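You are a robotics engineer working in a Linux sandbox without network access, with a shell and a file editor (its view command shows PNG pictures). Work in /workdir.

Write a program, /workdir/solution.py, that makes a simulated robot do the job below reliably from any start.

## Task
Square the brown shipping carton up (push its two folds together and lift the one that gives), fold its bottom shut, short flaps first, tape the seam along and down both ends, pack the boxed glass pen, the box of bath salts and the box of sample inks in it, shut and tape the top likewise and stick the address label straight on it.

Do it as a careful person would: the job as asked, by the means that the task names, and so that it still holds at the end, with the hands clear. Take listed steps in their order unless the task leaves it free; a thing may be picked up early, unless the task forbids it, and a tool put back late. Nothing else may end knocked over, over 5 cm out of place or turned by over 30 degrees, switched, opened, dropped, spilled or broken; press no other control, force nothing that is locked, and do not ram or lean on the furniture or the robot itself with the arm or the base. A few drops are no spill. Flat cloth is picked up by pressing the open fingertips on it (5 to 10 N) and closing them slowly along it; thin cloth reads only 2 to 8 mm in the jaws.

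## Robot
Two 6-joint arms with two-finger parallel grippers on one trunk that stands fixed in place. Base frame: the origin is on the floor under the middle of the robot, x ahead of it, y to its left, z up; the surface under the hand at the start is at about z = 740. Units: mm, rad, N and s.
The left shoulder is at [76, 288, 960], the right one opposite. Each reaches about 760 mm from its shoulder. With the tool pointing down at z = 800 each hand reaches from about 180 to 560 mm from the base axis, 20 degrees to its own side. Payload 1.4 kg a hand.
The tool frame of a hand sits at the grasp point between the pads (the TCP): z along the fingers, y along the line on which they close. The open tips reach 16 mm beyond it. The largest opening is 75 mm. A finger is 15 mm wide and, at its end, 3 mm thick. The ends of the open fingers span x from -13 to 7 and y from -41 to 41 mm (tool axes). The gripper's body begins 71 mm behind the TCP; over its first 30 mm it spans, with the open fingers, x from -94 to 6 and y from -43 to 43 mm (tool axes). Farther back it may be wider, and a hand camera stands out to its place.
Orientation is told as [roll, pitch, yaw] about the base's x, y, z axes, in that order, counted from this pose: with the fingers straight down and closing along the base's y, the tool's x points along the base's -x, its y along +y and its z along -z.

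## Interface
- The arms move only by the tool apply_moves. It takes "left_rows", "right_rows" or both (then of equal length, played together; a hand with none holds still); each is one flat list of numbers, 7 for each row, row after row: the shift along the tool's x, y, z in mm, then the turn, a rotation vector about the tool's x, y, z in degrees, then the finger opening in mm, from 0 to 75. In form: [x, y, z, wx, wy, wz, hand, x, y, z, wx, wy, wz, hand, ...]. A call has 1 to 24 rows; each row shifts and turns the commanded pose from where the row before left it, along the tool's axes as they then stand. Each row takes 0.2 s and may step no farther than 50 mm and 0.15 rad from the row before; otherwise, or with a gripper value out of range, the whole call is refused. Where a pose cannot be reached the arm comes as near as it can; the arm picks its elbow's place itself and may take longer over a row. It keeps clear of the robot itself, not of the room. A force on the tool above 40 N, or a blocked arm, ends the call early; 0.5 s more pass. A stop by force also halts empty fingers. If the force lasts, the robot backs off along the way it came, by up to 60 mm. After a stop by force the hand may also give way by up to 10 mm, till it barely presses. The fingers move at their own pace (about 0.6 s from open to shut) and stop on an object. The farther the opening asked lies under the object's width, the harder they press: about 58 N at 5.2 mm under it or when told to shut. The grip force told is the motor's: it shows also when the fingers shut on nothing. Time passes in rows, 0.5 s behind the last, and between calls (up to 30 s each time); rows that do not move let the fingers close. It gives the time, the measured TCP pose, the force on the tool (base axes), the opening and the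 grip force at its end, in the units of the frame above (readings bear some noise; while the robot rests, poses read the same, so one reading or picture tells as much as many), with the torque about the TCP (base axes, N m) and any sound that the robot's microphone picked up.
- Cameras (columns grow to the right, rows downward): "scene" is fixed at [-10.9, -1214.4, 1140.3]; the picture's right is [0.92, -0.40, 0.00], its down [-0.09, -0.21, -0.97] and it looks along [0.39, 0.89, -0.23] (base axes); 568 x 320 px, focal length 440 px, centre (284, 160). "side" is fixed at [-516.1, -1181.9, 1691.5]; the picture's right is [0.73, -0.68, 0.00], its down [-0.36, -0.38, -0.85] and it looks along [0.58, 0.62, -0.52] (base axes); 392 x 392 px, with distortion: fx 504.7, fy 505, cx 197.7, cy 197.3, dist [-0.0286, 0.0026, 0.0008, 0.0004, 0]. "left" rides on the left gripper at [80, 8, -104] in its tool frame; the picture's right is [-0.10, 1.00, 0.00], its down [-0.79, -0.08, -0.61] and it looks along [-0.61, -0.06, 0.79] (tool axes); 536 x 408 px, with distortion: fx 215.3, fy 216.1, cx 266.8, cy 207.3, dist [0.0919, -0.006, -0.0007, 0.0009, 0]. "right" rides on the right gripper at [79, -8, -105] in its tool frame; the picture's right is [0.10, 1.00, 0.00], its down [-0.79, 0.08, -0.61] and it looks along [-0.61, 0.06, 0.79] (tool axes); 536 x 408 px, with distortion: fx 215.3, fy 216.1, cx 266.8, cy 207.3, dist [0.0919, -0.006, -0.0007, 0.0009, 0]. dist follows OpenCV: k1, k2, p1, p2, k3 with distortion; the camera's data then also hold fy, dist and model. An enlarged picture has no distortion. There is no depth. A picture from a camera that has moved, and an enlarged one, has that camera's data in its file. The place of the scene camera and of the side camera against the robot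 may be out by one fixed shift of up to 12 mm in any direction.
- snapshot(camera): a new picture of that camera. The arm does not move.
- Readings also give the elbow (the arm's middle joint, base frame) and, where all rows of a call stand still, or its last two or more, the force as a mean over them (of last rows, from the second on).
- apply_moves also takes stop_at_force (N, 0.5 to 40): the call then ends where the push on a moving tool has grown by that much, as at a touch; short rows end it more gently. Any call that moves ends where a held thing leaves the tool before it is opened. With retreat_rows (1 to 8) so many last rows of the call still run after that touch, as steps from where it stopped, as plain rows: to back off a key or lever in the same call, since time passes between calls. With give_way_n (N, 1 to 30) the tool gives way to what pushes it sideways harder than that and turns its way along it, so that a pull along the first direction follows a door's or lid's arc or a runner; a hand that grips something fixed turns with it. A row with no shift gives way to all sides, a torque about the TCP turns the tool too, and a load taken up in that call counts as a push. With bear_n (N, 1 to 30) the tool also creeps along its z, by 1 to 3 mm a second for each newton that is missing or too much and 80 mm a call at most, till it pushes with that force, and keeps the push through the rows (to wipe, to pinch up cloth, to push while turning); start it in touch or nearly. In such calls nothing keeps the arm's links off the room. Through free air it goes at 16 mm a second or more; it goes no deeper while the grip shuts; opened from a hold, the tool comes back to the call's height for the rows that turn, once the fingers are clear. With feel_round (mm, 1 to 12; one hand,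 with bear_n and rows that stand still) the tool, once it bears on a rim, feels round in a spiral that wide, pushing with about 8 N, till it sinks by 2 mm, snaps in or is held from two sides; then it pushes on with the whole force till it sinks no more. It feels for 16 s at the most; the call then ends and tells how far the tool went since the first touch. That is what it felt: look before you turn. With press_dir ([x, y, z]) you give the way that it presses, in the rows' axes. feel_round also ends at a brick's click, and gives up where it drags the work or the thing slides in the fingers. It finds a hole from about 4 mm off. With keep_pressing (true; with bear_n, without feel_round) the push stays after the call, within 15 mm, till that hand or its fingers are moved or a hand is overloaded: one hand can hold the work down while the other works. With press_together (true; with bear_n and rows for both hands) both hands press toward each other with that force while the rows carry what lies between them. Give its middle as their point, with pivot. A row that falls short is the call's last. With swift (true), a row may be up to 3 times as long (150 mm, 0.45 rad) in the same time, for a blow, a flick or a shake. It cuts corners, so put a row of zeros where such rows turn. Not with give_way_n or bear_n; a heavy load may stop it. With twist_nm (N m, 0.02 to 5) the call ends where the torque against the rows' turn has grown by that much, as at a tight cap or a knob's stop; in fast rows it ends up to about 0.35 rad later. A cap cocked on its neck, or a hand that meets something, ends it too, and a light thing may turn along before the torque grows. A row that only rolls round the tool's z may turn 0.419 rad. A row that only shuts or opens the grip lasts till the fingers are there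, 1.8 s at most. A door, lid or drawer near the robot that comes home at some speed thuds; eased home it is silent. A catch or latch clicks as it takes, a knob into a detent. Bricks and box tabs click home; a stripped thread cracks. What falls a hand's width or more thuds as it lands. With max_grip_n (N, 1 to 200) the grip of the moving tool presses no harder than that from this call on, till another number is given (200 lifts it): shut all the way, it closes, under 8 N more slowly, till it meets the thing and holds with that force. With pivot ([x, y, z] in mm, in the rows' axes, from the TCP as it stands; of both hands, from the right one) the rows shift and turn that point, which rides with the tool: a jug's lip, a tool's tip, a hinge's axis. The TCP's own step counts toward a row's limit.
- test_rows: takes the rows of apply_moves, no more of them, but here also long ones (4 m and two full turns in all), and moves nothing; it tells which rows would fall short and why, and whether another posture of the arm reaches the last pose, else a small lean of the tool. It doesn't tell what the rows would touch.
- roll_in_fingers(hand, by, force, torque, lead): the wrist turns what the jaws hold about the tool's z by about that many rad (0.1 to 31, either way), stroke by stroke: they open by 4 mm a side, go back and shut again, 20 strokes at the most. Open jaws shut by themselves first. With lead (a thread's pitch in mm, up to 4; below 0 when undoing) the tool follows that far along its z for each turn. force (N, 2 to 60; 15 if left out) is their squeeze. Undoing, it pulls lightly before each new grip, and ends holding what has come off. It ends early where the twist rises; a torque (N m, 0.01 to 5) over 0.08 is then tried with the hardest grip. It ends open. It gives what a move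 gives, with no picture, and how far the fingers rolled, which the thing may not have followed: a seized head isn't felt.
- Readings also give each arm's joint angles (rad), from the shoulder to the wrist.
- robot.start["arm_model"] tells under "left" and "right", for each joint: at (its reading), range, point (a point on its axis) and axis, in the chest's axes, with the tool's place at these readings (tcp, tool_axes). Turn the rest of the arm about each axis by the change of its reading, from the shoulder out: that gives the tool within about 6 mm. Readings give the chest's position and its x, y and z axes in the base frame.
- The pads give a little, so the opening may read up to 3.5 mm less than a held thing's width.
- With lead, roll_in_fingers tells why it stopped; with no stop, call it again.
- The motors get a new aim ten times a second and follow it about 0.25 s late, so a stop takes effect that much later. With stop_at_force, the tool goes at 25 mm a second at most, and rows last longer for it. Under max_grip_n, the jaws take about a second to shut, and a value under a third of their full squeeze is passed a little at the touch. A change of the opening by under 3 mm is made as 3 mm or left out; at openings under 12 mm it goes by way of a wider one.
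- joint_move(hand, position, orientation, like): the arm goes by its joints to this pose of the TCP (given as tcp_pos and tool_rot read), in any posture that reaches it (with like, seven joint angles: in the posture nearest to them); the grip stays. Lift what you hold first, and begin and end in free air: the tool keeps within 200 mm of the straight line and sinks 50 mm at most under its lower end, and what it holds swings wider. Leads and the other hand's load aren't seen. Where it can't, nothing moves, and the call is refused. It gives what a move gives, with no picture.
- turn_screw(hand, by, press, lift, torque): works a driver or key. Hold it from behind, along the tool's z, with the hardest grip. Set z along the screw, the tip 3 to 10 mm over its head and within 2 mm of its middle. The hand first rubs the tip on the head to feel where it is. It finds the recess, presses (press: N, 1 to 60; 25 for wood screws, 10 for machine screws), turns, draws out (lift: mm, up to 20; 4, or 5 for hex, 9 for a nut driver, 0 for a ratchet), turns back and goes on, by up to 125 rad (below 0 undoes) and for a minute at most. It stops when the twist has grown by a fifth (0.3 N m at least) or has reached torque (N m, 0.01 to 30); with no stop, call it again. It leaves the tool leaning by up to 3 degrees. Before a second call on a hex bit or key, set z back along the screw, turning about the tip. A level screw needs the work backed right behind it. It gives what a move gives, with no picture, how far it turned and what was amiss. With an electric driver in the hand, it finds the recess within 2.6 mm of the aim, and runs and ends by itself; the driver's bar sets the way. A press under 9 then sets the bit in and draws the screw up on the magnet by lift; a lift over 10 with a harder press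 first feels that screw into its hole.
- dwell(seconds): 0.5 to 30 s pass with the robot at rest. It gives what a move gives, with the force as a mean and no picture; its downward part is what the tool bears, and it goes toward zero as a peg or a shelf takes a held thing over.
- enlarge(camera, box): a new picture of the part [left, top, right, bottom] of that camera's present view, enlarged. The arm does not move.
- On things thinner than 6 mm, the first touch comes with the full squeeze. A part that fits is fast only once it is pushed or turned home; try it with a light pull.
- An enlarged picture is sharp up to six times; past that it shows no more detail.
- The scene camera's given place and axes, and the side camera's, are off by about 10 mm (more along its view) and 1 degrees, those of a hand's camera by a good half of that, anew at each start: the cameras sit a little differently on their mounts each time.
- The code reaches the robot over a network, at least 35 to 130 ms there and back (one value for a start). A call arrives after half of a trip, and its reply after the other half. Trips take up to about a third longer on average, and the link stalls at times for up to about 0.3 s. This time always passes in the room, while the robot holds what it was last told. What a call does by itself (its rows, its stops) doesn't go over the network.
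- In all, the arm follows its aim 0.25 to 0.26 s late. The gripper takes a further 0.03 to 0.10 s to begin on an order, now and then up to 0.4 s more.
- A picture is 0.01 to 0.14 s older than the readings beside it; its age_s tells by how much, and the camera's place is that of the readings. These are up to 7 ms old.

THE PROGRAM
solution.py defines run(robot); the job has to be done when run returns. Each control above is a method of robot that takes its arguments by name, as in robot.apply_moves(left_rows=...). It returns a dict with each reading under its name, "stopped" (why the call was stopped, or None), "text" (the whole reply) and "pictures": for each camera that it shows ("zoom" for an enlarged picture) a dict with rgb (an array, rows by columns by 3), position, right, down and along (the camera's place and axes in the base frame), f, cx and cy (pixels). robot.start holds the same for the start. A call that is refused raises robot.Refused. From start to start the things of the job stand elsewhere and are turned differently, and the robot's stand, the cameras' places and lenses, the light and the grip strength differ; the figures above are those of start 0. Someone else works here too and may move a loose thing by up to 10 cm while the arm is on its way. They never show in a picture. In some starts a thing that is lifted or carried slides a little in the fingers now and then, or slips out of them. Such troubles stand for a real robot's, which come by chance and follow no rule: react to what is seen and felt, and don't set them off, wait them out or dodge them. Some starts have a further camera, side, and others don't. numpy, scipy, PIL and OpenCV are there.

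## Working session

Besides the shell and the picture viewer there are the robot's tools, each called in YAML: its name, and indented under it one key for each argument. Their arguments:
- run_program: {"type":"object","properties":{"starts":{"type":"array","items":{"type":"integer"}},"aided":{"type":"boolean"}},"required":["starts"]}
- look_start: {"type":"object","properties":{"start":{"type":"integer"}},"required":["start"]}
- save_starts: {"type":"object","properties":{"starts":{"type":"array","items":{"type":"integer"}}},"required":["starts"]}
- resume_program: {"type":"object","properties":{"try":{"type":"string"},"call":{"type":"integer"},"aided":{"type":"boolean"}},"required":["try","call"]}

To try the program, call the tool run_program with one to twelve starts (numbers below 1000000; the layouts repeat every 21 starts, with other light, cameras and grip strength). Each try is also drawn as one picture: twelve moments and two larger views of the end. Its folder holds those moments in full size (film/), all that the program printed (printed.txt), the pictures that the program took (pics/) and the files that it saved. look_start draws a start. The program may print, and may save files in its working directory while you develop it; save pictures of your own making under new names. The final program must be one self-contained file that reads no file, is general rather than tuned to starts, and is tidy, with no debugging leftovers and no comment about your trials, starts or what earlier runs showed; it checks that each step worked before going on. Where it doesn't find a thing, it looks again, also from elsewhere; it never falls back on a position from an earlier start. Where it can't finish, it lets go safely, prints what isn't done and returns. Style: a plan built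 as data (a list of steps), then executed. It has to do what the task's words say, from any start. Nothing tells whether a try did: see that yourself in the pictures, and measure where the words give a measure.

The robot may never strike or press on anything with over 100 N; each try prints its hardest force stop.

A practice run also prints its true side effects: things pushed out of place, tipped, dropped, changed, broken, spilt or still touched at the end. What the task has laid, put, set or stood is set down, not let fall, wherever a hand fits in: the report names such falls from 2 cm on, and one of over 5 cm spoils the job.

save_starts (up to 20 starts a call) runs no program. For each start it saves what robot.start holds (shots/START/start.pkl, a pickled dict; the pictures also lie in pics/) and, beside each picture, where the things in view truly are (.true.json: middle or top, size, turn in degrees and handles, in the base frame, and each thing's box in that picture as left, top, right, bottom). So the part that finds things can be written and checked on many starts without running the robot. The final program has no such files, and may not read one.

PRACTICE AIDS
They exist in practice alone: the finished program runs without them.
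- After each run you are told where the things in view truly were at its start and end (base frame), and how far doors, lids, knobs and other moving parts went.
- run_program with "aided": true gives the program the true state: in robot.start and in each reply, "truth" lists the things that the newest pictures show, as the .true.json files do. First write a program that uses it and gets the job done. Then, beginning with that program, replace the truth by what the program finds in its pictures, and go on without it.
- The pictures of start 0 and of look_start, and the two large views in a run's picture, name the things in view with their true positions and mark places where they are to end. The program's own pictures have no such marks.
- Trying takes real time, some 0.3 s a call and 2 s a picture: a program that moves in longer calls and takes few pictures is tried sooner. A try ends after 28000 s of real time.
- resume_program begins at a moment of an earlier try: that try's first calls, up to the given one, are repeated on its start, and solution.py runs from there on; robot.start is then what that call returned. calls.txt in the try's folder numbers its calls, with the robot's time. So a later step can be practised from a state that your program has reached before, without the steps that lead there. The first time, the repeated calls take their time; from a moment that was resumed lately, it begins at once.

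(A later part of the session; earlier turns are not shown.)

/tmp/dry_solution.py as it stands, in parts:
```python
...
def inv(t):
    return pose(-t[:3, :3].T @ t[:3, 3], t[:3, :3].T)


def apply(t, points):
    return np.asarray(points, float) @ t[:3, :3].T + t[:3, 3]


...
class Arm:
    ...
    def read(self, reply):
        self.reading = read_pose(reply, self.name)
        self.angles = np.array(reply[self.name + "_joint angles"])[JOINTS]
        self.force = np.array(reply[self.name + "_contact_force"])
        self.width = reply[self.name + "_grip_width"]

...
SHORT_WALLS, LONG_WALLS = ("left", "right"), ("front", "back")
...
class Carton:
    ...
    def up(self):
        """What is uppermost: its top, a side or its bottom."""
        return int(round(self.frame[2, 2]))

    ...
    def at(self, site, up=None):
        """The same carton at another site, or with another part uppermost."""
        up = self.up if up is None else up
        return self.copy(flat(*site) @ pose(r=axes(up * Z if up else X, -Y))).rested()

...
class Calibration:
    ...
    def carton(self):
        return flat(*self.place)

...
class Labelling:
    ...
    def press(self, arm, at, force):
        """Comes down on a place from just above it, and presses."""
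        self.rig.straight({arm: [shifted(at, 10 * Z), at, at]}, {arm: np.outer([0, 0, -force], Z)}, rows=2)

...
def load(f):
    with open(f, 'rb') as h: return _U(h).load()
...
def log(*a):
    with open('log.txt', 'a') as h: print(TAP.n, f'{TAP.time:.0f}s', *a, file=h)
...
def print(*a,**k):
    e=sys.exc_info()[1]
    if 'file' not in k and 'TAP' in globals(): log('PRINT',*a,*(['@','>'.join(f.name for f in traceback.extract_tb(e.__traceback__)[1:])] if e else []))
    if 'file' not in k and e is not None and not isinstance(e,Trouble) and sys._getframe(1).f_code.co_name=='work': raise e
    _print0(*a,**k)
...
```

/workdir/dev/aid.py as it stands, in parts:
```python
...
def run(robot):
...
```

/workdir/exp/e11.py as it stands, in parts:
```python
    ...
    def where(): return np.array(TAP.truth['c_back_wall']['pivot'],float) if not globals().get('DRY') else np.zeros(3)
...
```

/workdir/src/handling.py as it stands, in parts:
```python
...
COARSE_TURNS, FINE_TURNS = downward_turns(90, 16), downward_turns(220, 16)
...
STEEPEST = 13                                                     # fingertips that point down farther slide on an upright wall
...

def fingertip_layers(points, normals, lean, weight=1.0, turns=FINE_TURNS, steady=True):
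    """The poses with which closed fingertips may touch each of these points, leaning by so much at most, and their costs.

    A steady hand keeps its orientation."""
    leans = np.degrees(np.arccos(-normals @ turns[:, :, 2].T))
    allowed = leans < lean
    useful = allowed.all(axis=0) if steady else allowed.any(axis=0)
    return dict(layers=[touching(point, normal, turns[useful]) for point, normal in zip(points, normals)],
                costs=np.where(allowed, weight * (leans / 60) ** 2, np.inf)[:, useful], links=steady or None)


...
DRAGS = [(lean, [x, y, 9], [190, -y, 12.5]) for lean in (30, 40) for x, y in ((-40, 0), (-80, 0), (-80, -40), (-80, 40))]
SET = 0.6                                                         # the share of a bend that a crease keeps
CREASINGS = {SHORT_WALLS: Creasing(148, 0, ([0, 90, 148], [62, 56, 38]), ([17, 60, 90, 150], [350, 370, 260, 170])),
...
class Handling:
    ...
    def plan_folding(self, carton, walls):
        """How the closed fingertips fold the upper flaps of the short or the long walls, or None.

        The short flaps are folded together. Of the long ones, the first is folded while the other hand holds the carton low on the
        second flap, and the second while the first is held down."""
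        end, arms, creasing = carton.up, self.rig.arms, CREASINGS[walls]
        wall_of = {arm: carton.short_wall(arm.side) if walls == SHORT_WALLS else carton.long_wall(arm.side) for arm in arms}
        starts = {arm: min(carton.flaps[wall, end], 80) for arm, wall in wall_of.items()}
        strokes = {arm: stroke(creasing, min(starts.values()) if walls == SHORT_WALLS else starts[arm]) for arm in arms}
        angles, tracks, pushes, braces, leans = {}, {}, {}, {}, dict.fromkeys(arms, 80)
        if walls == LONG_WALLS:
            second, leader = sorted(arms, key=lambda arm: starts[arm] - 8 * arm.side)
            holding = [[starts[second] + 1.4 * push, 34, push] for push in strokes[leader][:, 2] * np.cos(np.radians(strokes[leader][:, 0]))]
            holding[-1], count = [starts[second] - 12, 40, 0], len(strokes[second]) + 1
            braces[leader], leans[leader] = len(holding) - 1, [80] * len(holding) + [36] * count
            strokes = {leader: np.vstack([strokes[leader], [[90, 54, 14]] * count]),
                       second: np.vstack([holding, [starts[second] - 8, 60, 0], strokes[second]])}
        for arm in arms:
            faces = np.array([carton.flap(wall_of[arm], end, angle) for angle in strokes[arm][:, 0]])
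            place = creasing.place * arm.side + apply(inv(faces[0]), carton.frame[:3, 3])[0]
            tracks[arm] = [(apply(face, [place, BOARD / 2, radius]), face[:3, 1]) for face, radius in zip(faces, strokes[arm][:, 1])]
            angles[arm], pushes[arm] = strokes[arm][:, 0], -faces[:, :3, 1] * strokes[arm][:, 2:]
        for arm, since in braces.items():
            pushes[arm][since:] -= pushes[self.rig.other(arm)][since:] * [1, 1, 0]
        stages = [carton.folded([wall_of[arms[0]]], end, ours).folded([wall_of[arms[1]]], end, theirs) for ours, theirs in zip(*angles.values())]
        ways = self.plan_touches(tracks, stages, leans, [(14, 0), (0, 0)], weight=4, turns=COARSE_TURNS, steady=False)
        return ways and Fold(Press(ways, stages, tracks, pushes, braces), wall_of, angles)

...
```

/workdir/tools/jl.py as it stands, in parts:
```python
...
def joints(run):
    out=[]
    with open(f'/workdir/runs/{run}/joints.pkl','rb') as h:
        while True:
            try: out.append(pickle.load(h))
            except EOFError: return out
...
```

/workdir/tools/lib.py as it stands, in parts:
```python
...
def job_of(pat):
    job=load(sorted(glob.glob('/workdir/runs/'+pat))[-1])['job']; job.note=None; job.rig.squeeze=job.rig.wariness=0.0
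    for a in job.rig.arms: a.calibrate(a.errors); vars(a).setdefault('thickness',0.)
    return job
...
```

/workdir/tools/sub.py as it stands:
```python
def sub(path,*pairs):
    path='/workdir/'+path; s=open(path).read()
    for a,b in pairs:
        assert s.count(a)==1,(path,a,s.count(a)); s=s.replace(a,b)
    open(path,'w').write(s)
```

```bash
cd /workdir && cat tools/lib.py; cat src/carton.py; sed -n 1,140p src/arm.py
```

```text
import pickle,sys,glob,json,os
for _f in open('/workdir/src/ORDER').read().split(): exec(compile(open('/workdir/src/'+_f).read(),_f,'exec'))
exec(open('/workdir/dev/harness.py').read())
class FakeRobot:
    class Refused(Exception): pass
    def __init__(s,n): s.start=pickle.load(open(f'/workdir/shots/{n}/start.pkl','rb'))
def truth_of(n):
    return {SHORT(t['name']):t for f in glob.glob(f'/workdir/shots/{n}/pics/*.true.json') for t in json.load(open(f))['things']}
def carton_of(t):
    if 'c' in t: return flat(*t['c']['centre'][:2],t['c']['yaw'])
    w=t.get('c_back_wall') or t['c_right_wall']; yaw=heading(-np.array(w['axis']))-90
    T=flat(*w['pivot'][:2],yaw); return T@pose([-265 if 'c_back_wall' in t else -115,0,0])
_J=Job; exec(open('/workdir/exp/common.py').read()); Job=_J
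def job_of(pat):
    job=load(sorted(glob.glob('/workdir/runs/'+pat))[-1])['job']; job.note=None; job.rig.squeeze=job.rig.wariness=0.0
    for a in job.rig.arms: a.calibrate(a.errors); vars(a).setdefault('thickness',0.)
    return job
def joints_of(run):
    out={}
    with open(f'/workdir/runs/{run}/joints.pkl','rb') as h:
        while True:
            try: r=pickle.load(h)
            except EOFError: return out
            out.setdefault(r[1],{})[r[0]]=dict(zip('tag goal q way lead push weight rows angles sent'.split(),r[2:]))
def state_at(J,name,n): return J[name][max(k for k in J[name] if k<=n)]
# ----------------------------------------------------------------------------------------------------------------------
# The carton
# ----------------------------------------------------------------------------------------------------------------------

LENGTH, WIDTH, HEIGHT, FLAP, BOARD = 230.0, 150.0, 111.0, 76.0, 3.5
WALLS = ("front", "right", "back", "left")
SHORT_WALLS, LONG_WALLS = ("left", "right"), ("front", "back")
TOP, SIDE, BOTTOM = 1, 0, -1


class Carton:
    """The carton's frame lies in its middle, x toward its right wall and z toward its top.

    The corner angle is 0 when it is flat and 90 when it is square; a flap's angle is 0 in line with its wall
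    and 90 when it is shut."""

    def __init__(self, frame, corner=90.0, flaps=None):
        self.frame, self.corner = frame, corner
        self.flaps = dict(flaps or {(wall, end): 0.0 for wall in WALLS for end in (TOP, BOTTOM)})

    def copy(self, frame=None, corner=None):
        return Carton(self.frame if frame is None else frame, self.corner if corner is None else corner, self.flaps)

    @property
    def up(self):
        """What is uppermost: its top, a side or its bottom."""
        return int(round(self.frame[2, 2]))

    @property
    def site(self):
        """Where its middle is, and how far its length is turned from the robot's right."""
        return np.array([*self.frame[:2, 3], wrap(heading(self.frame[:, 0]) + 90)])

    def at(self, site, up=None):
        """The same carton at another site, or with another part uppermost."""
        up = self.up if up is None else up
        return self.copy(flat(*site) @ pose(r=axes(up * Z if up else X, -Y))).rested()

    def folded(self, walls, end, angle):
        """The same carton with the flaps of these walls at an angle."""
        return Carton(self.frame, self.corner, {**self.flaps, **{(wall, end): angle for wall in walls}})

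    def wall(self, name):
        """The frame in the middle of a wall's board, with y pointing out of the carton and z toward its top."""
        across = rot(Z, -self.corner)[:, 0]
        middle, turned = {"front": (-across * WIDTH / 2, 0), "right": (X * LENGTH / 2, -self.corner),
                          "back": (across * WIDTH / 2, 180), "left": (-X * LENGTH / 2, 180 - self.corner)}[name]
        return self.frame @ pose(middle, rot(Z, turned)) @ pose(Y * BOARD / 2)

    def flap(self, name, end, angle=None):
        """The frame in the middle of a flap's crease, with y on its outer side and z toward its free edge."""
        angle = self.flaps[name, end] if angle is None else angle
        height = HEIGHT / 2 - (BOARD if name in SHORT_WALLS else 0)
        return self.wall(name) @ pose(Z * end * height, np.diag([end, 1.0, end]) @ rot(X, angle))

    def short_wall(self, side):
        """The short wall on the robot's left (1) or right (-1)."""
        return max(SHORT_WALLS, key=lambda name: side * self.wall(name)[1, 3])

    def long_wall(self, side):
        """The long wall that is farther from the robot (1) or nearer (-1)."""
        return max(LONG_WALLS, key=lambda name: side * self.wall(name)[0, 3])

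    def panels(self):
        """A box for each wall and flap."""
        boxes = {}
        for name in WALLS:
            half = np.array([WIDTH, BOARD, HEIGHT - 2 * BOARD] if name in SHORT_WALLS else [LENGTH, BOARD, HEIGHT]) / 2
            boxes[name] = Box(self.wall(name), -half, half)
            for end in (TOP, BOTTOM):
                boxes[name, end] = Box(self.flap(name, end), [3 - half[0], -BOARD / 2, 0], [half[0] - 3, BOARD / 2, FLAP])
        return boxes

    def boxes(self):
        return list(self.panels().values())

    def corners(self):
        return np.vstack([box.corners() for box in self.boxes()])

    def rested(self):
        """The same carton, lowered or raised on to the table."""
        return self.copy(shifted(self.frame, Z * (TABLE - self.corners()[:, 2].min())))


def lying_carton(bed, corner):
    """The carton on its front wall, whose middle is at a frame on the table, with its x along the frame's."""
    across = WIDTH / 2 * rot(Y, -corner)[:, 0]
    return Carton(bed @ pose(across + BOARD * Z, axes(Y, X)), corner)


def bed_of(carton):
    """The frame on the table under the middle of the lying carton's front wall."""
    return flat(*apply(carton.frame, rot(Z, -carton.corner)[:, 0] * -WIDTH / 2)[:2], carton.site[2] - 90)


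def seam_of(carton):
    """The frame in the middle of the standing carton's upper face, with x along the seam to the robot's right."""
    return flat(*carton.site[:2], carton.site[2] - 90, carton.frame[2, 3] + (HEIGHT + BOARD) / 2)
# ----------------------------------------------------------------------------------------------------------------------
# The arms
# ----------------------------------------------------------------------------------------------------------------------

HANDS = ("left", "right")
JOINTS = [0, 1, 3, 4, 5, 6]
STIFFNESS = np.array([80.0, 80, 80, 10, 10, 10])                  # N m per rad
FRICTION = np.radians([0.28, 0.12, 0.5, 0.35, 0.45, 0.44])        # how far a moving joint trails its aim
BINDING = np.radians([0, 0.072, 0, 0.14, 0.2, 0])                 # and how much farther for each N m that it bears
PLAY = np.radians([0.11, 0.045, 0.05, 0.04, 0.03, 0.07])          # how far a link trails its motor
SAG = np.radians([0, 0.045, 0, 0.3, 0.3, 0.3])                    # how far a link bends beyond its motor for each N m
LINK_MASSES = np.array([1.4, 1.0, 0.45, 0.4, 0.9])
DRIFT = np.array([[4.3, 0, -0.75], [0, -2.0, 0], [0, 0.45, 0]])   # mm by which the tool shifts per degree of the wrist's offsets
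ERROR_SPREAD = np.r_[0.5, 0.5, 0.5, 3, 3, 3, 3, 3, 4, 0.3, 0.3, 0.7, 0.7, 0.7, 0.3, 0.3, 0.3]   # joints, base, camera mount
FINGER = np.array([[-37.7, 0, -30], [-25.4, 0, -10], [-12.3, 0, 8], [-4, 0, 16], [6.2, 0.9, 16], [6.6, 2.7, 8],
                   [6, 6.7, -12], [6.6, 11, -24], [6.6, 16.1, -36], [5.9, 22, -48]])
FINGER_BASES = (np.array([[6.1, 22.6, -56], [6, 24.2, -70], [-25, 24.4, -70]]),
                np.array([[7.9, 22.8, -56], [6.4, 24, -62], [-25, 24, -62]]))
FINGER_BALLS = np.array([[3, 1.5, 12, 4], [-3, 1.5, 12, 4], [1, 2.5, 3, 5], [-10, 2.5, 3, 5], [0, 4, -10, 6],
                         [-18, 4, -10, 6], [-2, 7, -26, 8], [-26, 6, -26, 8], [-6, 11, -42, 12], [-36, 10, -44, 12],
                         [-6, 12, -60, 12], [-32, 12, -60, 12], [-58, 12, -60, 12], [-82, 12, -62, 12]])
PALM_BALLS = np.array([[x, y, -86, 18] for x in (-78, -44, -10) for y in (-27, 0, 27)]
                      + [[-44, 0, -120, 36], [5, 0, -123, 9], [28, 0, -119, 9], [52, 0, -115, 9], [84, 0, -110, 22]])
TIP = np.array([1.0, 0, 16])
TIP_CORNERS = np.vstack([FINGER[2:6], FINGER[4:6] * [1, -1, 1]]) - TIP


def read_pose(reply, name):
    return pose(reply[name + "_tcp_pos"], Rotation.from_euler("xyz", reply[name + "_tool_rot"]).as_matrix() @ DOWN)


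class Arm:
    """One arm. Its angles are those of its links; the motors read them with the errors found by calibration."""

    def __init__(self, name, start):
        self.name, self.side = name, 1 if name == "left" else -1
        model, chest = start["arm_model"][name], pose(start["chest position"], np.array(start["chest axes"]).T)
        tool = np.array(model["tool_axes"])
        low, high = np.array(model["range"])[JOINTS].T
        self.motors = Chain(np.array(model["at"])[JOINTS], apply(chest, np.array(model["point"])[JOINTS]),
                            np.array([chest[:3, :3] @ unit(model["axis"][j]) for j in JOINTS]),
                            chest @ pose(model["tcp"], axes(tool[2], tool[0])), low, high)
        self.mount = pose([79.2, 7.7 * self.side, -104.5], axes([-0.61, -0.06 * self.side, 0.79], [-0.1 * self.side, 1, 0]))
        self.lens, self.grey = Picture(start["pictures"][name]), np.array([128.0, 126, 116])
        self.grip, self.mounted = 75.0, False
        self.adrift = False                                       # whether the robot's commanded pose may differ from the one sent
        self.unload()
        self.way = np.zeros(6)
        self.errors = np.zeros(len(ERROR_SPREAD))
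        self.read(start)
        self.calibrate(self.errors)
        self.resume()

    def read(self, reply):
        self.reading = read_pose(reply, self.name)
        self.angles = np.array(reply[self.name + "_joint angles"])[JOINTS]
        self.force = np.array(reply[self.name + "_contact_force"])
        self.width = reply[self.name + "_grip_width"]

    def unload(self):
        """The hand holds nothing. A load has balls that fill it and a middle, in the tool's frame, a weight and a thickness."""
        self.held, self.middle, self.weight, self.thickness = np.zeros((0, 4)), np.zeros(3), 0.0, 0.0

    def has_lost_load(self):
        return self.weight > 0 and self.width < self.thickness - 11

    @contextmanager
    def supposing(self, **state):
        """For planning, lets the arm be in another state for a while."""
        before = {name: getattr(self, name) for name in state}
        vars(self).update(state)
        try:
            yield
        finally:
            vars(self).update(before)

    def resume(self):
        """Takes the place where the arm stands as its aim."""
        self.sent, self.goal, self.way = self.reading, self.q, np.zeros(6)
        self.relax()

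    def relax(self):
        """Drops the pushes and the corrections that its aim holds."""
        self.lead, self.push, self.thrust = np.zeros(6), np.zeros(6), np.zeros(3)

    def base(self, errors):
        foot = pose(self.motors.points[0])
        return foot @ twist(np.r_[errors[6:11], 0]) @ inv(foot)

    def calibrate(self, errors):
        if hasattr(self, "goal"):
            self.goal = self.links(self.goal - self.offset(self.goal, self.errors), errors)
        self.errors, m, base = errors, self.motors, self.base(errors)
        offset, margin = np.radians(errors[:6]), np.array([0.1, 0.1, 0.08, 0.05, 0.05, 0.06])
        self.chain = Chain(m.q0, apply(base, m.points), m.spins @ base[:3, :3].T, base @ m.tool,
                           np.maximum(m.low + np.maximum(offset, 0) + margin, [-9, -9, 0.5, -9, -9, -9]), m.high + np.minimum(offset, 0) - margin)
        self.camera = self.mount @ twist(errors[11:])
        p = self.chain.points
        crook = p[2] + 60 * unit(unit(p[2] - p[1]) + np.cross(unit(p[3] - p[2]), self.chain.spins[2]))
        links = [(1, p[1] + s * (p[2] - p[1]), 42) for s in (0, 0.25, 0.5, 0.75, 1)]
        links += [(2, crook + s * (p[3] - crook), radius) for s, radius in zip(np.linspace(0, 1, 6), (70, 70, 56, 38, 38, 38))]
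        wrist = p[5] + self.chain.spins[5] * np.dot(p[4] - p[5], self.chain.spins[5])
        links += [(3, p[3], 42), (3, (p[3] + p[4]) / 2, 38), (3, wrist + 58 * unit(p[4] - wrist), 40), (4, wrist, 42)]
        self.link_of = np.array([j for j, _, _ in links])
        self.link_balls = np.array([[*centre, radius] for _, centre, radius in links])

    def drift(self, errors):
        return errors[3:6] @ DRIFT * [1, self.side, 1]

    def offset(self, q, errors):
        """How far links at these angles stand from what their motors read."""
        jacobian = self.motors.jacobians(q)[1][0] * np.c_[[1, 1, 1, 1300, 1300, 1300]]
        return np.radians(errors[:6]) + np.linalg.solve(jacobian @ jacobian.T + 2500 * np.eye(6), np.r_[self.drift(errors), 0, 0, 0]) @ jacobian

    def links(self, bent, errors):
        q = bent + self.offset(bent, errors)
        for _ in range(2):
            q = 0.25 * q + 0.75 * (bent + self.offset(q, errors))
        return q

    def torques(self, q):
        """What each joint bears of the weight of the arm and its load, in N m."""
        m = self.motors
        links = m.motions(q)[0]
        p = (links[:, :3, :3] @ m.points[..., None])[..., 0] + links[:, :3, 3]
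        spins = (links[:, :3, :3] @ m.spins[..., None])[..., 0]
        middles = np.vstack([(p[1:4] + p[2:5]) / 2, p[5], apply(links[5] @ m.tool, [[-30, 0, -90], self.middle])])
        masses = np.triu(np.ones((6, 6)), -1) * np.r_[LINK_MASSES, self.weight / 9.81]
        moment = masses @ middles - masses.sum(axis=1, keepdims=True) * p
        return 9.81e-3 * (moment[:, 0] * spins[:, 1] - moment[:, 1] * spins[:, 0])

    @property
    def bent(self):
        """The links' angles, but for the calibrated offsets."""
        return self.angles + SAG * self.torques(self.angles) - PLAY * self.way

    @property
    def q(self):
        return self.links(self.bent, self.errors)
```

```bash
cd /workdir && cat > tools/pitch.py <<'E'
import glob,re,sys,pickle
import numpy as np
def joints_of(run):
    out={}
    with open(f'/workdir/runs/{run}/joints.pkl','rb') as h:
        while True:
            try: r=pickle.load(h)
            except EOFError: return out
            out.setdefault(r[1],{})[r[0]]=r
for f in sorted(sum((glob.glob('/workdir/runs/'+a+'/log.txt') for a in sys.argv[1:]),[])):
    step=None; rows=[]; run=f.split('/')[-2]
    try: J=joints_of(run)
    except Exception as e: continue
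    for l in open(f):
        if ' STEP ' in l: step=int(l.split()[3])
        if step!=10: continue
        m=re.match(r'(\d+) .*\. (arrived|borne|folded|pushed) .*\| \[(.*?)\] up(\S+) c([\d.]+) \[(.*?)\]',l)
        if not m: continue
        if m[2]=='arrived': rows=[]
        rows.append((int(m[1]),float(m[5]),m[6].split(',')[1]))
        if m[2]=='folded':
            out=[]
            for n,c,a in rows[1:9:2]:
                ps=[]
                for name in ('left','right'):
                    r=J[name][max(k for k in J[name] if k<=n)]
                    if len(r)<12: ps.append(0); continue
                    ps.append(np.degrees(np.arcsin(-r[11][2,2])))
                out.append(f"c{c:.0f} a{a} p{ps[0]:.0f}/{ps[1]:.0f}")
            print(run,' | '.join(out))
E
python3 tools/pitch.py '08[2-9]_*'
```

```text
082_start1 c83 a1 p31/33 | c83 a19 p30/31 | c83 a33 p41/41 | c84 a44 p44/45
082_start2 c93 a0 p27/34 | c93 a15 p26/32 | c93 a27 p27/43 | c93 a42 p36/46
082_start8 c88 a1 p31/36 | c88 a18 p30/34 | c88 a28 p34/39 | c88 a27 p35/40
084_start13 c90 a0 p31/34 | c89 a15 p31/33 | c86 a33 p40/45 | c86 a45 p53/48
084_start14 c94 a0 p30/35 | c94 a16 p28/33 | c94 a31 p38/43 | c94 a42 p41/47
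084_start16 c90 a1 p31/35 | c90 a16 p29/33 | c90 a29 p39/34 | c90 a44 p42/43
084_start22 c87 a0 p31/33 | c87 a16 p30/31 | c87 a31 p40/41 | c87 a44 p44/45
084_start32 c88 a1 p33/35 | c88 a21 p31/33 | c88 a28 p35/34 | c88 a39 p44/38
085_start17 c89 a1 p40/36 | c89 a19 p38/34 | c89 a34 p39/44 | c89 a43 p40/48
085_start18 c91 a1 p30/36 | c91 a18 p28/34 | c91 a33 p37/44 | c91 a43 p41/48
085_start19 c98 a0 p32/36 | c98 a15 p32/36 | c98 a28 p41/48 | c98 a41 p45/51
085_start19 c87 a78 p58/49 | c87 a85 p55/58 | c87 a93 p55/65 | c87 a109 p59/68
085_start21 c93 a0 p30/38 | c93 a19 p29/36 | c93 a33 p37/46 | c93 a45 p41/50
085_start35 c90 a0 p30/35 | c90 a17 p28/33 | c90 a31 p37/43 | c90 a42 p41/47
085_start36 c90 a2 p30/35 | c90 a21 p28/32 | c90 a20 p29/33 | c90 a27 p38/34
086_start24 c91 a0 p31/35 | c91 a18 p29/32 | c91 a30 p38/34 | c91 a46 p42/43
086_start25 c92 a0 p30/35 | c92 a19 p28/33 | c92 a33 p37/44 | c92 a44 p41/47
086_start38 c90 a0 p28/36 | c90 a18 p26/33 | c90 a29 p35/35 | c90 a45 p40/44
086_start39 c92 a0 p30/36 | c92 a18 p30/34 | c92 a31 p39/44 | c92 a43 p52/48
086_start40 c93 a1 p32/38 | c93 a16 p30/35 | c93 a28 p39/37 | c93 a42 p43/46
086_start56 c92 a1 p30/35 | c92 a19 p28/33 | c92 a32 p37/43 | c92 a43 p41/47
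087_start26 c92 a2 p40/33 | c92 a20 p37/31 | c92 a30 p38/36 | c92 a29 p39/37
087_start27 c88 a1 p30/35 | c88 a19 p29/33 | c88 a32 p38/44 | c88 a44 p42/47
087_start28 c88 a2 p34/33 | c88 a20 p32/31 | c87 a30 p36/36 | c87 a29 p36/37
087_start30 c92 a0 p47/32 | c92 a19 p43/30 | c92 a27 p44/35 | c92 a29 p46/41
087_start31 c91 a2 p43/34 | c91 a19 p40/32 | c91 a19 p41/32 | c91 a21 p42/37
087_start33 c92 a2 p30/35 | c92 a19 p28/33 | c92 a29 p31/38 | c92 a28 p32/39
089_start42 c91 a0 p30/37 | c91 a16 p29/37 | c91 a30 p37/48 | c91 a43 p41/51
089_start44 c94 a1 p27/35 | c94 a20 p26/32 | c94 a24 p31/38 | c95 a36 p40/46
089_start47 c92 a0 p28/33 | c92 a16 p26/31 | c92 a31 p36/42 | c92 a42 p40/45
089_start57 c90 a0 p30/35 | c90 a18 p28/32 | c90 a29 p38/34 | c90 a44 p41/43
089_start59 c84 a1 p27/36 | c55 a6 p26/34 | c54 a5 p27/35 | c54 a3 p27/36
089_start61 c92 a1 p32/38 | c92 a17 p30/35 | c93 a30 p38/37 | c92 a44 p43/46
```

```bash
cd /workdir && for r in 082_start1 085_start19 089_start44 085_start21 084_start14; do grep -B3 "STEP 10" runs/$r/log.txt | cut -c1-150; done; cat dev/aid.py | head -150; cat exp/x.py; cat build.sh
```

```text
215 455s   true [429.7, -169.0, 6.3] up-1.00 c83.3 [0,0,0,0] [0,0,1,1] 
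215 455s   end True cpu2
215 455s CHECKPOINT s10
215 455s STEP 10 fold the short flaps of the bottom
204 425s   true [426.7, -180.2, -1.7] up-1.00 c97.9 [0,0,0,0] [1,0,0,0] 
204 425s   end True cpu2
204 425s CHECKPOINT s10
204 425s STEP 10 fold the short flaps of the bottom
211 445s   true [416.5, -182.0, 0.1] up-1.00 c95.8 [0,0,0,0] [0,0,1,1] 
211 445s   end True cpu2
211 445s CHECKPOINT s10
211 445s STEP 10 fold the short flaps of the bottom
214 422s   true [413.2, -168.3, -0.5] up-1.00 c93.5 [0,0,0,0] [0,0,0,1] 
214 422s   end True cpu3
214 422s CHECKPOINT s10
214 422s STEP 10 fold the short flaps of the bottom
162 382s   true [421.0, -168.0, 0.6] up-1.00 c93.9 [0,0,0,0] [0,0,0,0] 
162 382s   end True cpu3
162 382s CHECKPOINT s10
162 382s STEP 10 fold the short flaps of the bottom
# ---- development: logging, checkpoints, truth as a safety net ----
RESUME=None; STOP_AFTER=None; AID=True; JOB=None; PEEK=False
TK={'pen':'pen','bath salts':'bath_salts','inks':'sample_inks','tape gun':'red_tape_gun','label':'address_label'}
def carton_of(t):
    if 'c' in t: return flat(*t['c']['centre'][:2],t['c']['yaw'])
    w=t.get('c_back_wall') or t['c_right_wall']; yaw=heading(-np.array(w['axis']))-90
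    T=flat(*w['pivot'][:2],yaw); return T@pose([-265 if 'c_back_wall' in t else -115,0,0])
def aided(): return bool(TAP.truth) and not globals().get('DRY') and hasattr(JOB,'G')
def tframe(th,like=None):
    t=TAP.truth.get(TK[th.name])
    if t is None: return None
    f=JOB.G@pose(t['centre'],rot(Z,t['yaw']+90*(th.name=='label')))
    if like is not None and th.name!='tape gun' and f[:3,0]@like[:3,0]<0: f=nudged(f,[0,0,180])
    return f
def brief(c): return f"{c.site.round(1).tolist()} up{c.frame[2,2]:.2f} c{c.corner:.1f} "+' '.join(str([int(round(c.flaps[w,e])) for w in WALLS]).replace(' ','') for e in (-1,1))
def _note(self,tag,*more):
    if globals().get('DRY'): return
    rig=JOB.rig; t=TAP.truth.get('address_label')
    log('  .',tag,*[np.round(np.array(m,float),1).tolist() for m in more],*[f"{a.name[0]}{apply(a.tool,TIP)-apply(a.target,TIP)}" for a in rig.arms],'|',brief(truth_carton(G=JOB.G)) if aided() else '',
        *([t['centre'],t['yaw'],t['tilt'],t['foot_top_z']] if t and isinstance(self,Labelling) else []))
    if PEEK and tag in ('arrived','label taken','laid','pinned','dabbed','lowered'):
        for a in rig.arms: rig.look(a)
for _c in (Handling,Taping,Packing,Labelling,Job): _c.note=_note
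def record(kind,**d):
    os.makedirs('cases',exist_ok=True); dump(dict(kind=kind,G=getattr(JOB,'G',None),truth=TAP.truth,others={k:v for k,v in JOB.rig.obstacles.items()},table=JOB.sight.table,**d),f'cases/{TAP.n:04d}_{kind}.pkl')
def wrap_method(cls,name):
    def deco(f):
        real=getattr(cls,name); setattr(cls,name,lambda self,*a,**k: f(real,self,*a,**k))
    return deco
@wrap_method(Sight,'find_carton')
def _(real,self,guesses,flaps=()):
    n=len(LOOKS); t0=time.process_time()
    try: c=real(self,guesses,flaps)
    except Trouble: c=None
    t=truth_carton(G=JOB.G) if aided() else None
    record('carton',looks=LOOKS[n:],guesses=guesses,flaps=flaps,found=c,true=t)
    log('  seen',c and brief(c),f'cpu{time.process_time()-t0:.0f}')
    if t is not None:
        ok=c is not None and c.up==t.up and np.abs(c.site-t.site).max()<8 and abs(c.corner-t.corner)<4 and max(abs(c.flaps[k]-t.flaps[k]) for k in t.flaps)<8
        log('  true',brief(t),'' if ok else 'BAD')
        if c is None and AID and t.misfit<3: log('  AID'); c=t.at(t.site) if abs(t.frame[2,2]-t.up)<.02 else t
    if c is None: raise Trouble('the carton is not found')
    return c
def _against_truth(self,thing,what):
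    f=tframe(thing,thing.frame) if aided() else None
    if f is None: return log('  '+what,thing.name,thing.frame[:2,3],round(heading(thing.frame[:,0])))
    d=inv(f)@thing.frame; bad=np.linalg.norm(d[:2,3])>9 or abs(heading(d[:,0]))>6
    log('  '+what,thing.name,thing.frame[:2,3],round(heading(thing.frame[:,0])),'err',d[:3,3],round(heading(d[:,0]),1),'tilt',TAP.truth[TK[thing.name]]['tilt'],'BAD'*int(bad))
@wrap_method(Sight,'search')
def _(real,self,thing,pictures=()):
    n=len(LOOKS); before=thing.frame
    try: real(self,thing,pictures)
    except Trouble:
        log('  search FAILED',thing.name)
        if not (aided() and AID): raise
        f=tframe(thing); self.place(thing,thing.lying(*f[:2,3],heading(f[:,0])))
    record('search',looks=[p.n for p in pictures]+LOOKS[n:],name=thing.name,before=before,found=thing.frame); _against_truth(self,thing,'search')
@wrap_method(Sight,'relook')
def _(real,self,arm,thing):
    n=len(LOOKS); before=thing.frame; r=real(self,arm,thing)
    record('relook',looks=LOOKS[n:n+1],name=thing.name,before=before,found=thing.frame); _against_truth(self,thing,f'relook {int(r)}'); return r
@wrap_method(Sight,'grasp_of')
def _(real,self,arm,thing):
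    n=len(LOOKS); g=real(self,arm,thing); old=thing.grasp if thing.seen_grasp is None else thing.seen_grasp; record('grasp',looks=LOOKS[n:],name=thing.name,before=old,found=g)
    t=TAP.truth.get(TK[thing.name]) if aided() else None; d=None if g is None else inv(g)@old
    log('  grasp0' if thing.seen_grasp is None else '  grasp',thing.name,*(['unseen'] if g is None else [d[:3,3],np.degrees(logm(d[:3,:3]))]),'w',arm.width,*(['true-old',apply(JOB.G,t['centre'])-(arm.tool@inv(thing.grasp))[:3,3],t['tilt']] if t else []))
    return g
@wrap_method(Sight,'taped')
def _(real,self,carton,lenient):
    n=len(LOOKS); r=real(self,carton,lenient); record('taped',looks=LOOKS[n:],carton=carton,found=r); log('  taped',r); return r
@wrap_method(Sight,'inside')
def _(real,self,arm,thing,carton):
    n=len(LOOKS); r=real(self,arm,thing,carton); record('inside',looks=LOOKS[n:],carton=carton,name=thing.name,before=thing.frame,found=r)
    f=tframe(thing) if aided() else None
    if f is None: log('  inside',thing.name,r); return r
    d=inv(floor_of(truth_carton(G=JOB.G)))@f; log('  inside',thing.name,r,d[:3,3],round(wrap(heading(d[:,0]),180)),TAP.truth[TK[thing.name]]['tilt'])
    return r
@wrap_method(Job,'survey')
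def _(real,self):
    self.G=self.calibration.carton@inv(carton_of(TAP.truth)) if TAP.truth else np.eye(4)
    log('  calib',self.calibration.place,*[a.errors[:11] for a in self.rig.arms]); real(self)
    log('  table',self.sight.table[:2,3],round(heading(self.sight.table[:,0]),1),'board',self.rig.obstacles['room'][0].frame[:2,3])
@wrap_method(Job,'choose_sites')
def _(real,self):
    real(self); log('  sites',{k:v.tolist() for k,v in self.sites.items()},self.slants,{k:v.tolist() for k,v in self.stands.items()},self.landings[TOP])
@wrap_method(Job,'labelled')
def _(real,self):
    r=real(self)
    if self.label_laid: log('  labelled',r,TAP.truth.get('address_label'))
    return r
_print0=print
def print(*a,**k):
    e=sys.exc_info()[1]
    if 'file' not in k and 'TAP' in globals(): log('PRINT',*a,*(['@','>'.join(f.name for f in traceback.extract_tb(e.__traceback__)[1:])] if e else []))
    if 'file' not in k and e is not None and not isinstance(e,Trouble) and sys._getframe(1).f_code.co_name=='work': raise e
    _print0(*a,**k)
_work0=work
BEGUN=[None]; PATIENCE=520
@wrap_method(Rig,'call')
def _(real,self,*a,**k):
    r=real(self,*a,**k); BEGUN[0]=BEGUN[0] or TAP.time
    if TAP.time-BEGUN[0]>PATIENCE: log('IMPATIENT'); raise StopIteration
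    return r
def work(job,step):
    k=(PLAN+TIDYING).index(step); log('STEP',k,step.name); BEGUN[:]=[TAP.time or None]; t0=time.process_time(); ok=_work0(job,step)
    log('  end',ok,f'cpu{time.process_time()-t0:.0f}'); job.next=k+1
    if k>=2: job.calibration.views=[]
    if ok and k>=2 and not globals().get('DRY'): checkpoint(job,f's{k+1}')
    if (not ok and STOP_ON_FAIL) or k==STOP_AFTER: raise StopIteration
    return ok
STOP_ON_FAIL=True
_run0=run; _Job0=Job.__init__
def run(robot):
    global JOB
    job=begin(robot,RESUME)
    for steps in (PLAN,TIDYING): steps[:]=[s._replace(do=getattr(Job,s.do.__name__),done=getattr(Job,s.done.__name__)) for s in steps]
    def init(self,robot):
        global JOB
        JOB=self
        if job: self.label_pressed=False; self.slants={}; self.stands={}; self.landings={}; self.attempt=0; vars(self).update(vars(job)); vars(self.carrying).setdefault('lost',[]); [vars(a).setdefault('thickness',20.) for a in self.rig.arms]
        else: _Job0(self,robot)
    Job.__init__=init
    if job:
        _w=globals()['work']; globals()['work']=lambda j,s: (PLAN+TIDYING).index(s)<job.next or _w(j,s)
    try: _run0(TAP)
    except StopIteration: print('stopped after step',JOB.next-1)
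    except Exception: print(traceback.format_exc()[-900:])
RESUME='087_start30/ck_0360*'; STOP_AFTER=12
_taped0=Job.taped; FIRST=[1]
def _taped(self,end):
    if FIRST:
        FIRST.pop(); c=self.hands.carton
        for off in ([-60,-380,50],[80,260,-60]):
            wrong=c.at(c.site+off); self.hands.guesses=[wrong,wrong]; self.hands.bent=[]; log('wrong guess',off); self.see_carton()
    return _taped0(self,end)
_taped.__name__='taped'; Job.taped=_taped
#!/bin/bash
# build.sh [extra files...]: sources + harness + extras -> solution.py ; no extras = final program
cd /workdir
python3 - "$@" <<'P'
import sys,re
parts=[open('src/'+f).read().strip('\n') for f in open('src/ORDER').read().split()]
if len(sys.argv)>1: parts+=[open(f).read().strip('\n') for f in ['dev/harness.py']+sys.argv[1:]]
s='\n\n\n'.join(parts)+'\n'
if len(sys.argv)==1: s=re.sub(r'\n *self\.note\(.*','',s)
compile(s,'solution.py','exec'); open(__import__('os').environ.get('OUT','solution.py'),'w').write(s)
P
```

```bash
cd /workdir && cp -r src src_old_089
python3 - <<'E'
exec(open('/workdir/tools/sub.py').read())
sub('src/handling.py',
('''def fingertip_layers(points, normals, lean, weight=1.0, turns=FINE_TURNS, steady=True):
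    """The poses with which closed fingertips may touch each of these points, leaning by so much at most, and their costs.

    A steady hand keeps its orientation."""
''','''def fingertip_layers(points, normals, lean, weight=1.0, turns=FINE_TURNS, steady=True, sliding=0.0):
    """The poses with which closed fingertips may touch each of these points, leaning by so much at most, and their costs.

    A steady hand keeps its orientation. Sliding is the cost of a pose in which the fingertips slide on upright card."""
'''),
('''    useful = allowed.all(axis=0) if steady else allowed.any(axis=0)
''','''    useful = allowed.all(axis=0) if steady else allowed.any(axis=0)
    slides = (normals[:, 2:] < 0.65) & (-turns[:, 2, 2] > np.sin(np.radians(STEEPEST)))
'''),
('''np.where(allowed, weight * (leans / 60) ** 2, np.inf)''','''np.where(allowed, weight * (leans / 60) ** 2 + sliding * slides, np.inf)'''),
('''place = creasing.place * arm.side + apply(inv(faces[0]), carton.frame[:3, 3])[0]''','''place = creasing.place * arm.side + apply(inv(faces[0]), carton.frame[:3, 3])[0] * (RESTORE if walls == SHORT_WALLS else 1)'''),
('''[(14, 0), (0, 0)], weight=4, turns=COARSE_TURNS, steady=False)''','''[(14, 0), (0, 0)], weight=4, turns=COARSE_TURNS, steady=False, sliding=SLIDING * (walls == SHORT_WALLS))'''),
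('''SET = 0.6 ''','''RESTORE, SLIDING = 1, 0
SET = 0.6 '''))
E
cat > exp/x.py <<'E'
RESUME='089_start59/ck_0224*'; STOP_AFTER=10; PATIENCE=130
RESTORE, SLIDING = 0, 0
E
./build.sh dev/aid.py exp/x.py
cat > /tmp/t.py <<'E'
exec(open('/workdir/tools/lib.py').read())
job=job_of('089_start59/ck_*_s10.pkl'); c=job.hands.carton.at([433,-160,5])
for SLIDING in (0,10):
  RESTORE=0
  t=time.time(); p=job.hands.plan_folding(c,SHORT_WALLS)
  for arm,w in p.press.ways.items(): print(arm.name,'cost %.1f'%w.cost,np.degrees(np.arcsin(-w.poses[:,2,2])).round(), np.degrees(np.abs(np.diff(w.qs,axis=0)).max(axis=1)).round(),time.time()-t)
E
python3 /tmp/t.py
```

```text
left cost 39.5 [31. 31. 31. 31. 42. 57. 57. 57. 57. 65. 65. 65.] [ 3.  4.  3. 18. 18.  4.  5.  6. 19.  5.  0.] 1.3405098915100098
right cost 29.9 [34. 34. 34. 34. 46. 46. 63. 63. 84. 84. 84. 84.] [ 4.  5.  6. 19.  4. 16.  3. 21.  2.  2.  0.] 1.340904951095581
left cost 67.8 [ 8.  8.  8.  8. 24. 42. 57. 57. 57. 65. 65. 65.] [ 2.  2.  2. 44. 41. 18.  5.  6. 19.  5.  0.] 1.3006470203399658
right cost 70.3 [ 7.  7.  7.  7. 23. 41. 56. 56. 68. 68. 75. 75.] [14. 13. 10. 23. 24. 22.  3. 20.  2. 17.  0.] 1.300938606262207
```

resume_program:
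  try: "089_start59"
  call: 224
  aided: true

```text
start 59: the program ran to its end; ended at 547 s after 62 calls; force stops 0; side effects: none; picture: runs/090_start59/film.png
truly, at the start (base frame, mm): brown shipping carton middle [412.0, -225.0, 742.0], turned -85.0 degrees; boxed glass pen middle [305.0, 75.0, 756.0], turned -91.0 degrees; brown shipping carton inside top [362.0, -229.0, 818.0], turned -85.0 degrees; box of bath salts middle [408.0, 25.0, 760.0], turned -70.0 degrees; box of sample inks middle [555.0, 118.0, 762.0], turned -104.0 degrees; address label middle [586.0, -68.0, 815.0], turned -67.0 degrees; brown shipping carton front bottom flap middle [318.0, -233.0, 742.0], turned to 0.0 degrees (shut 90.0, open 0.0); brown shipping carton left bottom flap middle [319.0, -193.0, 748.0], turned to 0.0 degrees (shut 90.0, open 0.0); brown shipping carton back bottom flap middle [331.0, -383.0, 751.0], turned to 0.0 degrees (shut 90.0, open 0.0); brown shipping carton left wall middle [408.0, -185.0, 748.0], turned to 2.0 degrees (shut 90.0, open 0.0); brown shipping carton right bottom flap middle [339.0, -422.0, 744.0], turned to -0.0 degrees (shut 90.0, open 0.0); brown shipping carton back wall middle [425.0, -374.0, 751.0], turned to 178.0 degrees (shut 90.0, open 0.0); brown shipping carton right wall middle [428.0, -415.0, 744.0], turned to 2.0 degrees (shut 90.0, open 0.0); brown shipping carton left top flap middle [498.0, -177.0, 748.0], turned to 0.0 degrees (shut 90.0, open 0.0); brown shipping carton front top flap middle [505.0, -217.0, 742.0], turned to 0.0 degrees (shut 90.0, open 0.0); brown shipping carton back top flap middle [518.0, -366.0, 751.0], turned to 0.0 degrees (shut 90.0, open 0.0)
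truly, at the end (base frame, mm): brown shipping carton middle [354.0, -164.0, 871.0], turned -86.0 degrees; boxed glass pen middle [393.0, 270.0, 756.0], turned -90.0 degrees; brown shipping carton inside top [431.0, -158.0, 921.0], turned -86.0 degrees; box of bath salts middle [299.0, 296.0, 760.0], turned 89.0 degrees; box of sample inks middle [536.0, 296.0, 762.0], turned -90.0 degrees; address label middle [586.0, -68.0, 815.0], turned -67.0 degrees; brown shipping carton front bottom flap middle [353.0, -164.0, 965.0], turned to -1.5 degrees (shut 90.0, open 0.0); brown shipping carton left bottom flap middle [424.0, -83.0, 920.0], turned to 94.4 degrees (shut 90.0, open 0.0); brown shipping carton right bottom flap middle [439.0, -240.0, 920.0], turned to 95.1 degrees (shut 90.0, open 0.0); brown shipping carton back bottom flap middle [509.0, -159.0, 965.0], turned to -1.5 degrees (shut 90.0, open 0.0); brown shipping carton left wall middle [423.0, -45.0, 871.0], turned to 87.4 degrees (shut 90.0, open 0.0); brown shipping carton right wall middle [440.0, -278.0, 871.0], turned to 87.4 degrees (shut 90.0, open 0.0); brown shipping carton back wall middle [508.0, -159.0, 871.0], turned to 92.6 degrees (shut 90.0, open 0.0); brown shipping carton front top flap middle [354.0, -164.0, 778.0], turned to 0.0 degrees (shut 90.0, open 0.0); brown shipping carton right top flap middle [440.0, -278.0, 782.0], turned to -0.0 degrees (shut 90.0, open 0.0); brown shipping carton left top flap middle [423.0, -45.0, 782.0], turned to -0.0 degrees (shut 90.0, open 0.0)
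truly, parts that move: brown shipping carton front bottom flap turns from 90 (shut) to 0 (open) degrees: 0 at the start, -3.6 to 0.2 on the way, -1.5 at the end; brown shipping carton left bottom flap turns from 90 (shut) to 0 (open) degrees: 0 at the start, 0 to 146.4 on the way, 94.4 at the end; brown shipping carton back bottom flap turns from 90 (shut) to 0 (open) degrees: 0 at the start, -5.6 to 0 on the way, -1.5 at the end; brown shipping carton left wall turns from 90 (shut) to 0 (open) degrees: 2 at the start, 2 to 135 on the way, 87.4 at the end; brown shipping carton right bottom flap turns from 90 (shut) to 0 (open) degrees: -0 at the start, -0 to 149.3 on the way, 95.1 at the end; brown shipping carton back wall turns from 90 (shut) to 0 (open) degrees: 178 at the start, 45 to 178 on the way, 92.6 at the end; brown shipping carton right wall turns from 90 (shut) to 0 (open) degrees: 2 at the start, 2 to 135 on the way, 87.4 at the end; brown shipping carton left top flap turns from 90 (shut) to 0 (open) degrees: 0 at the start, 0 to 0 on the way, -0 at the end
stopped after step 10
```

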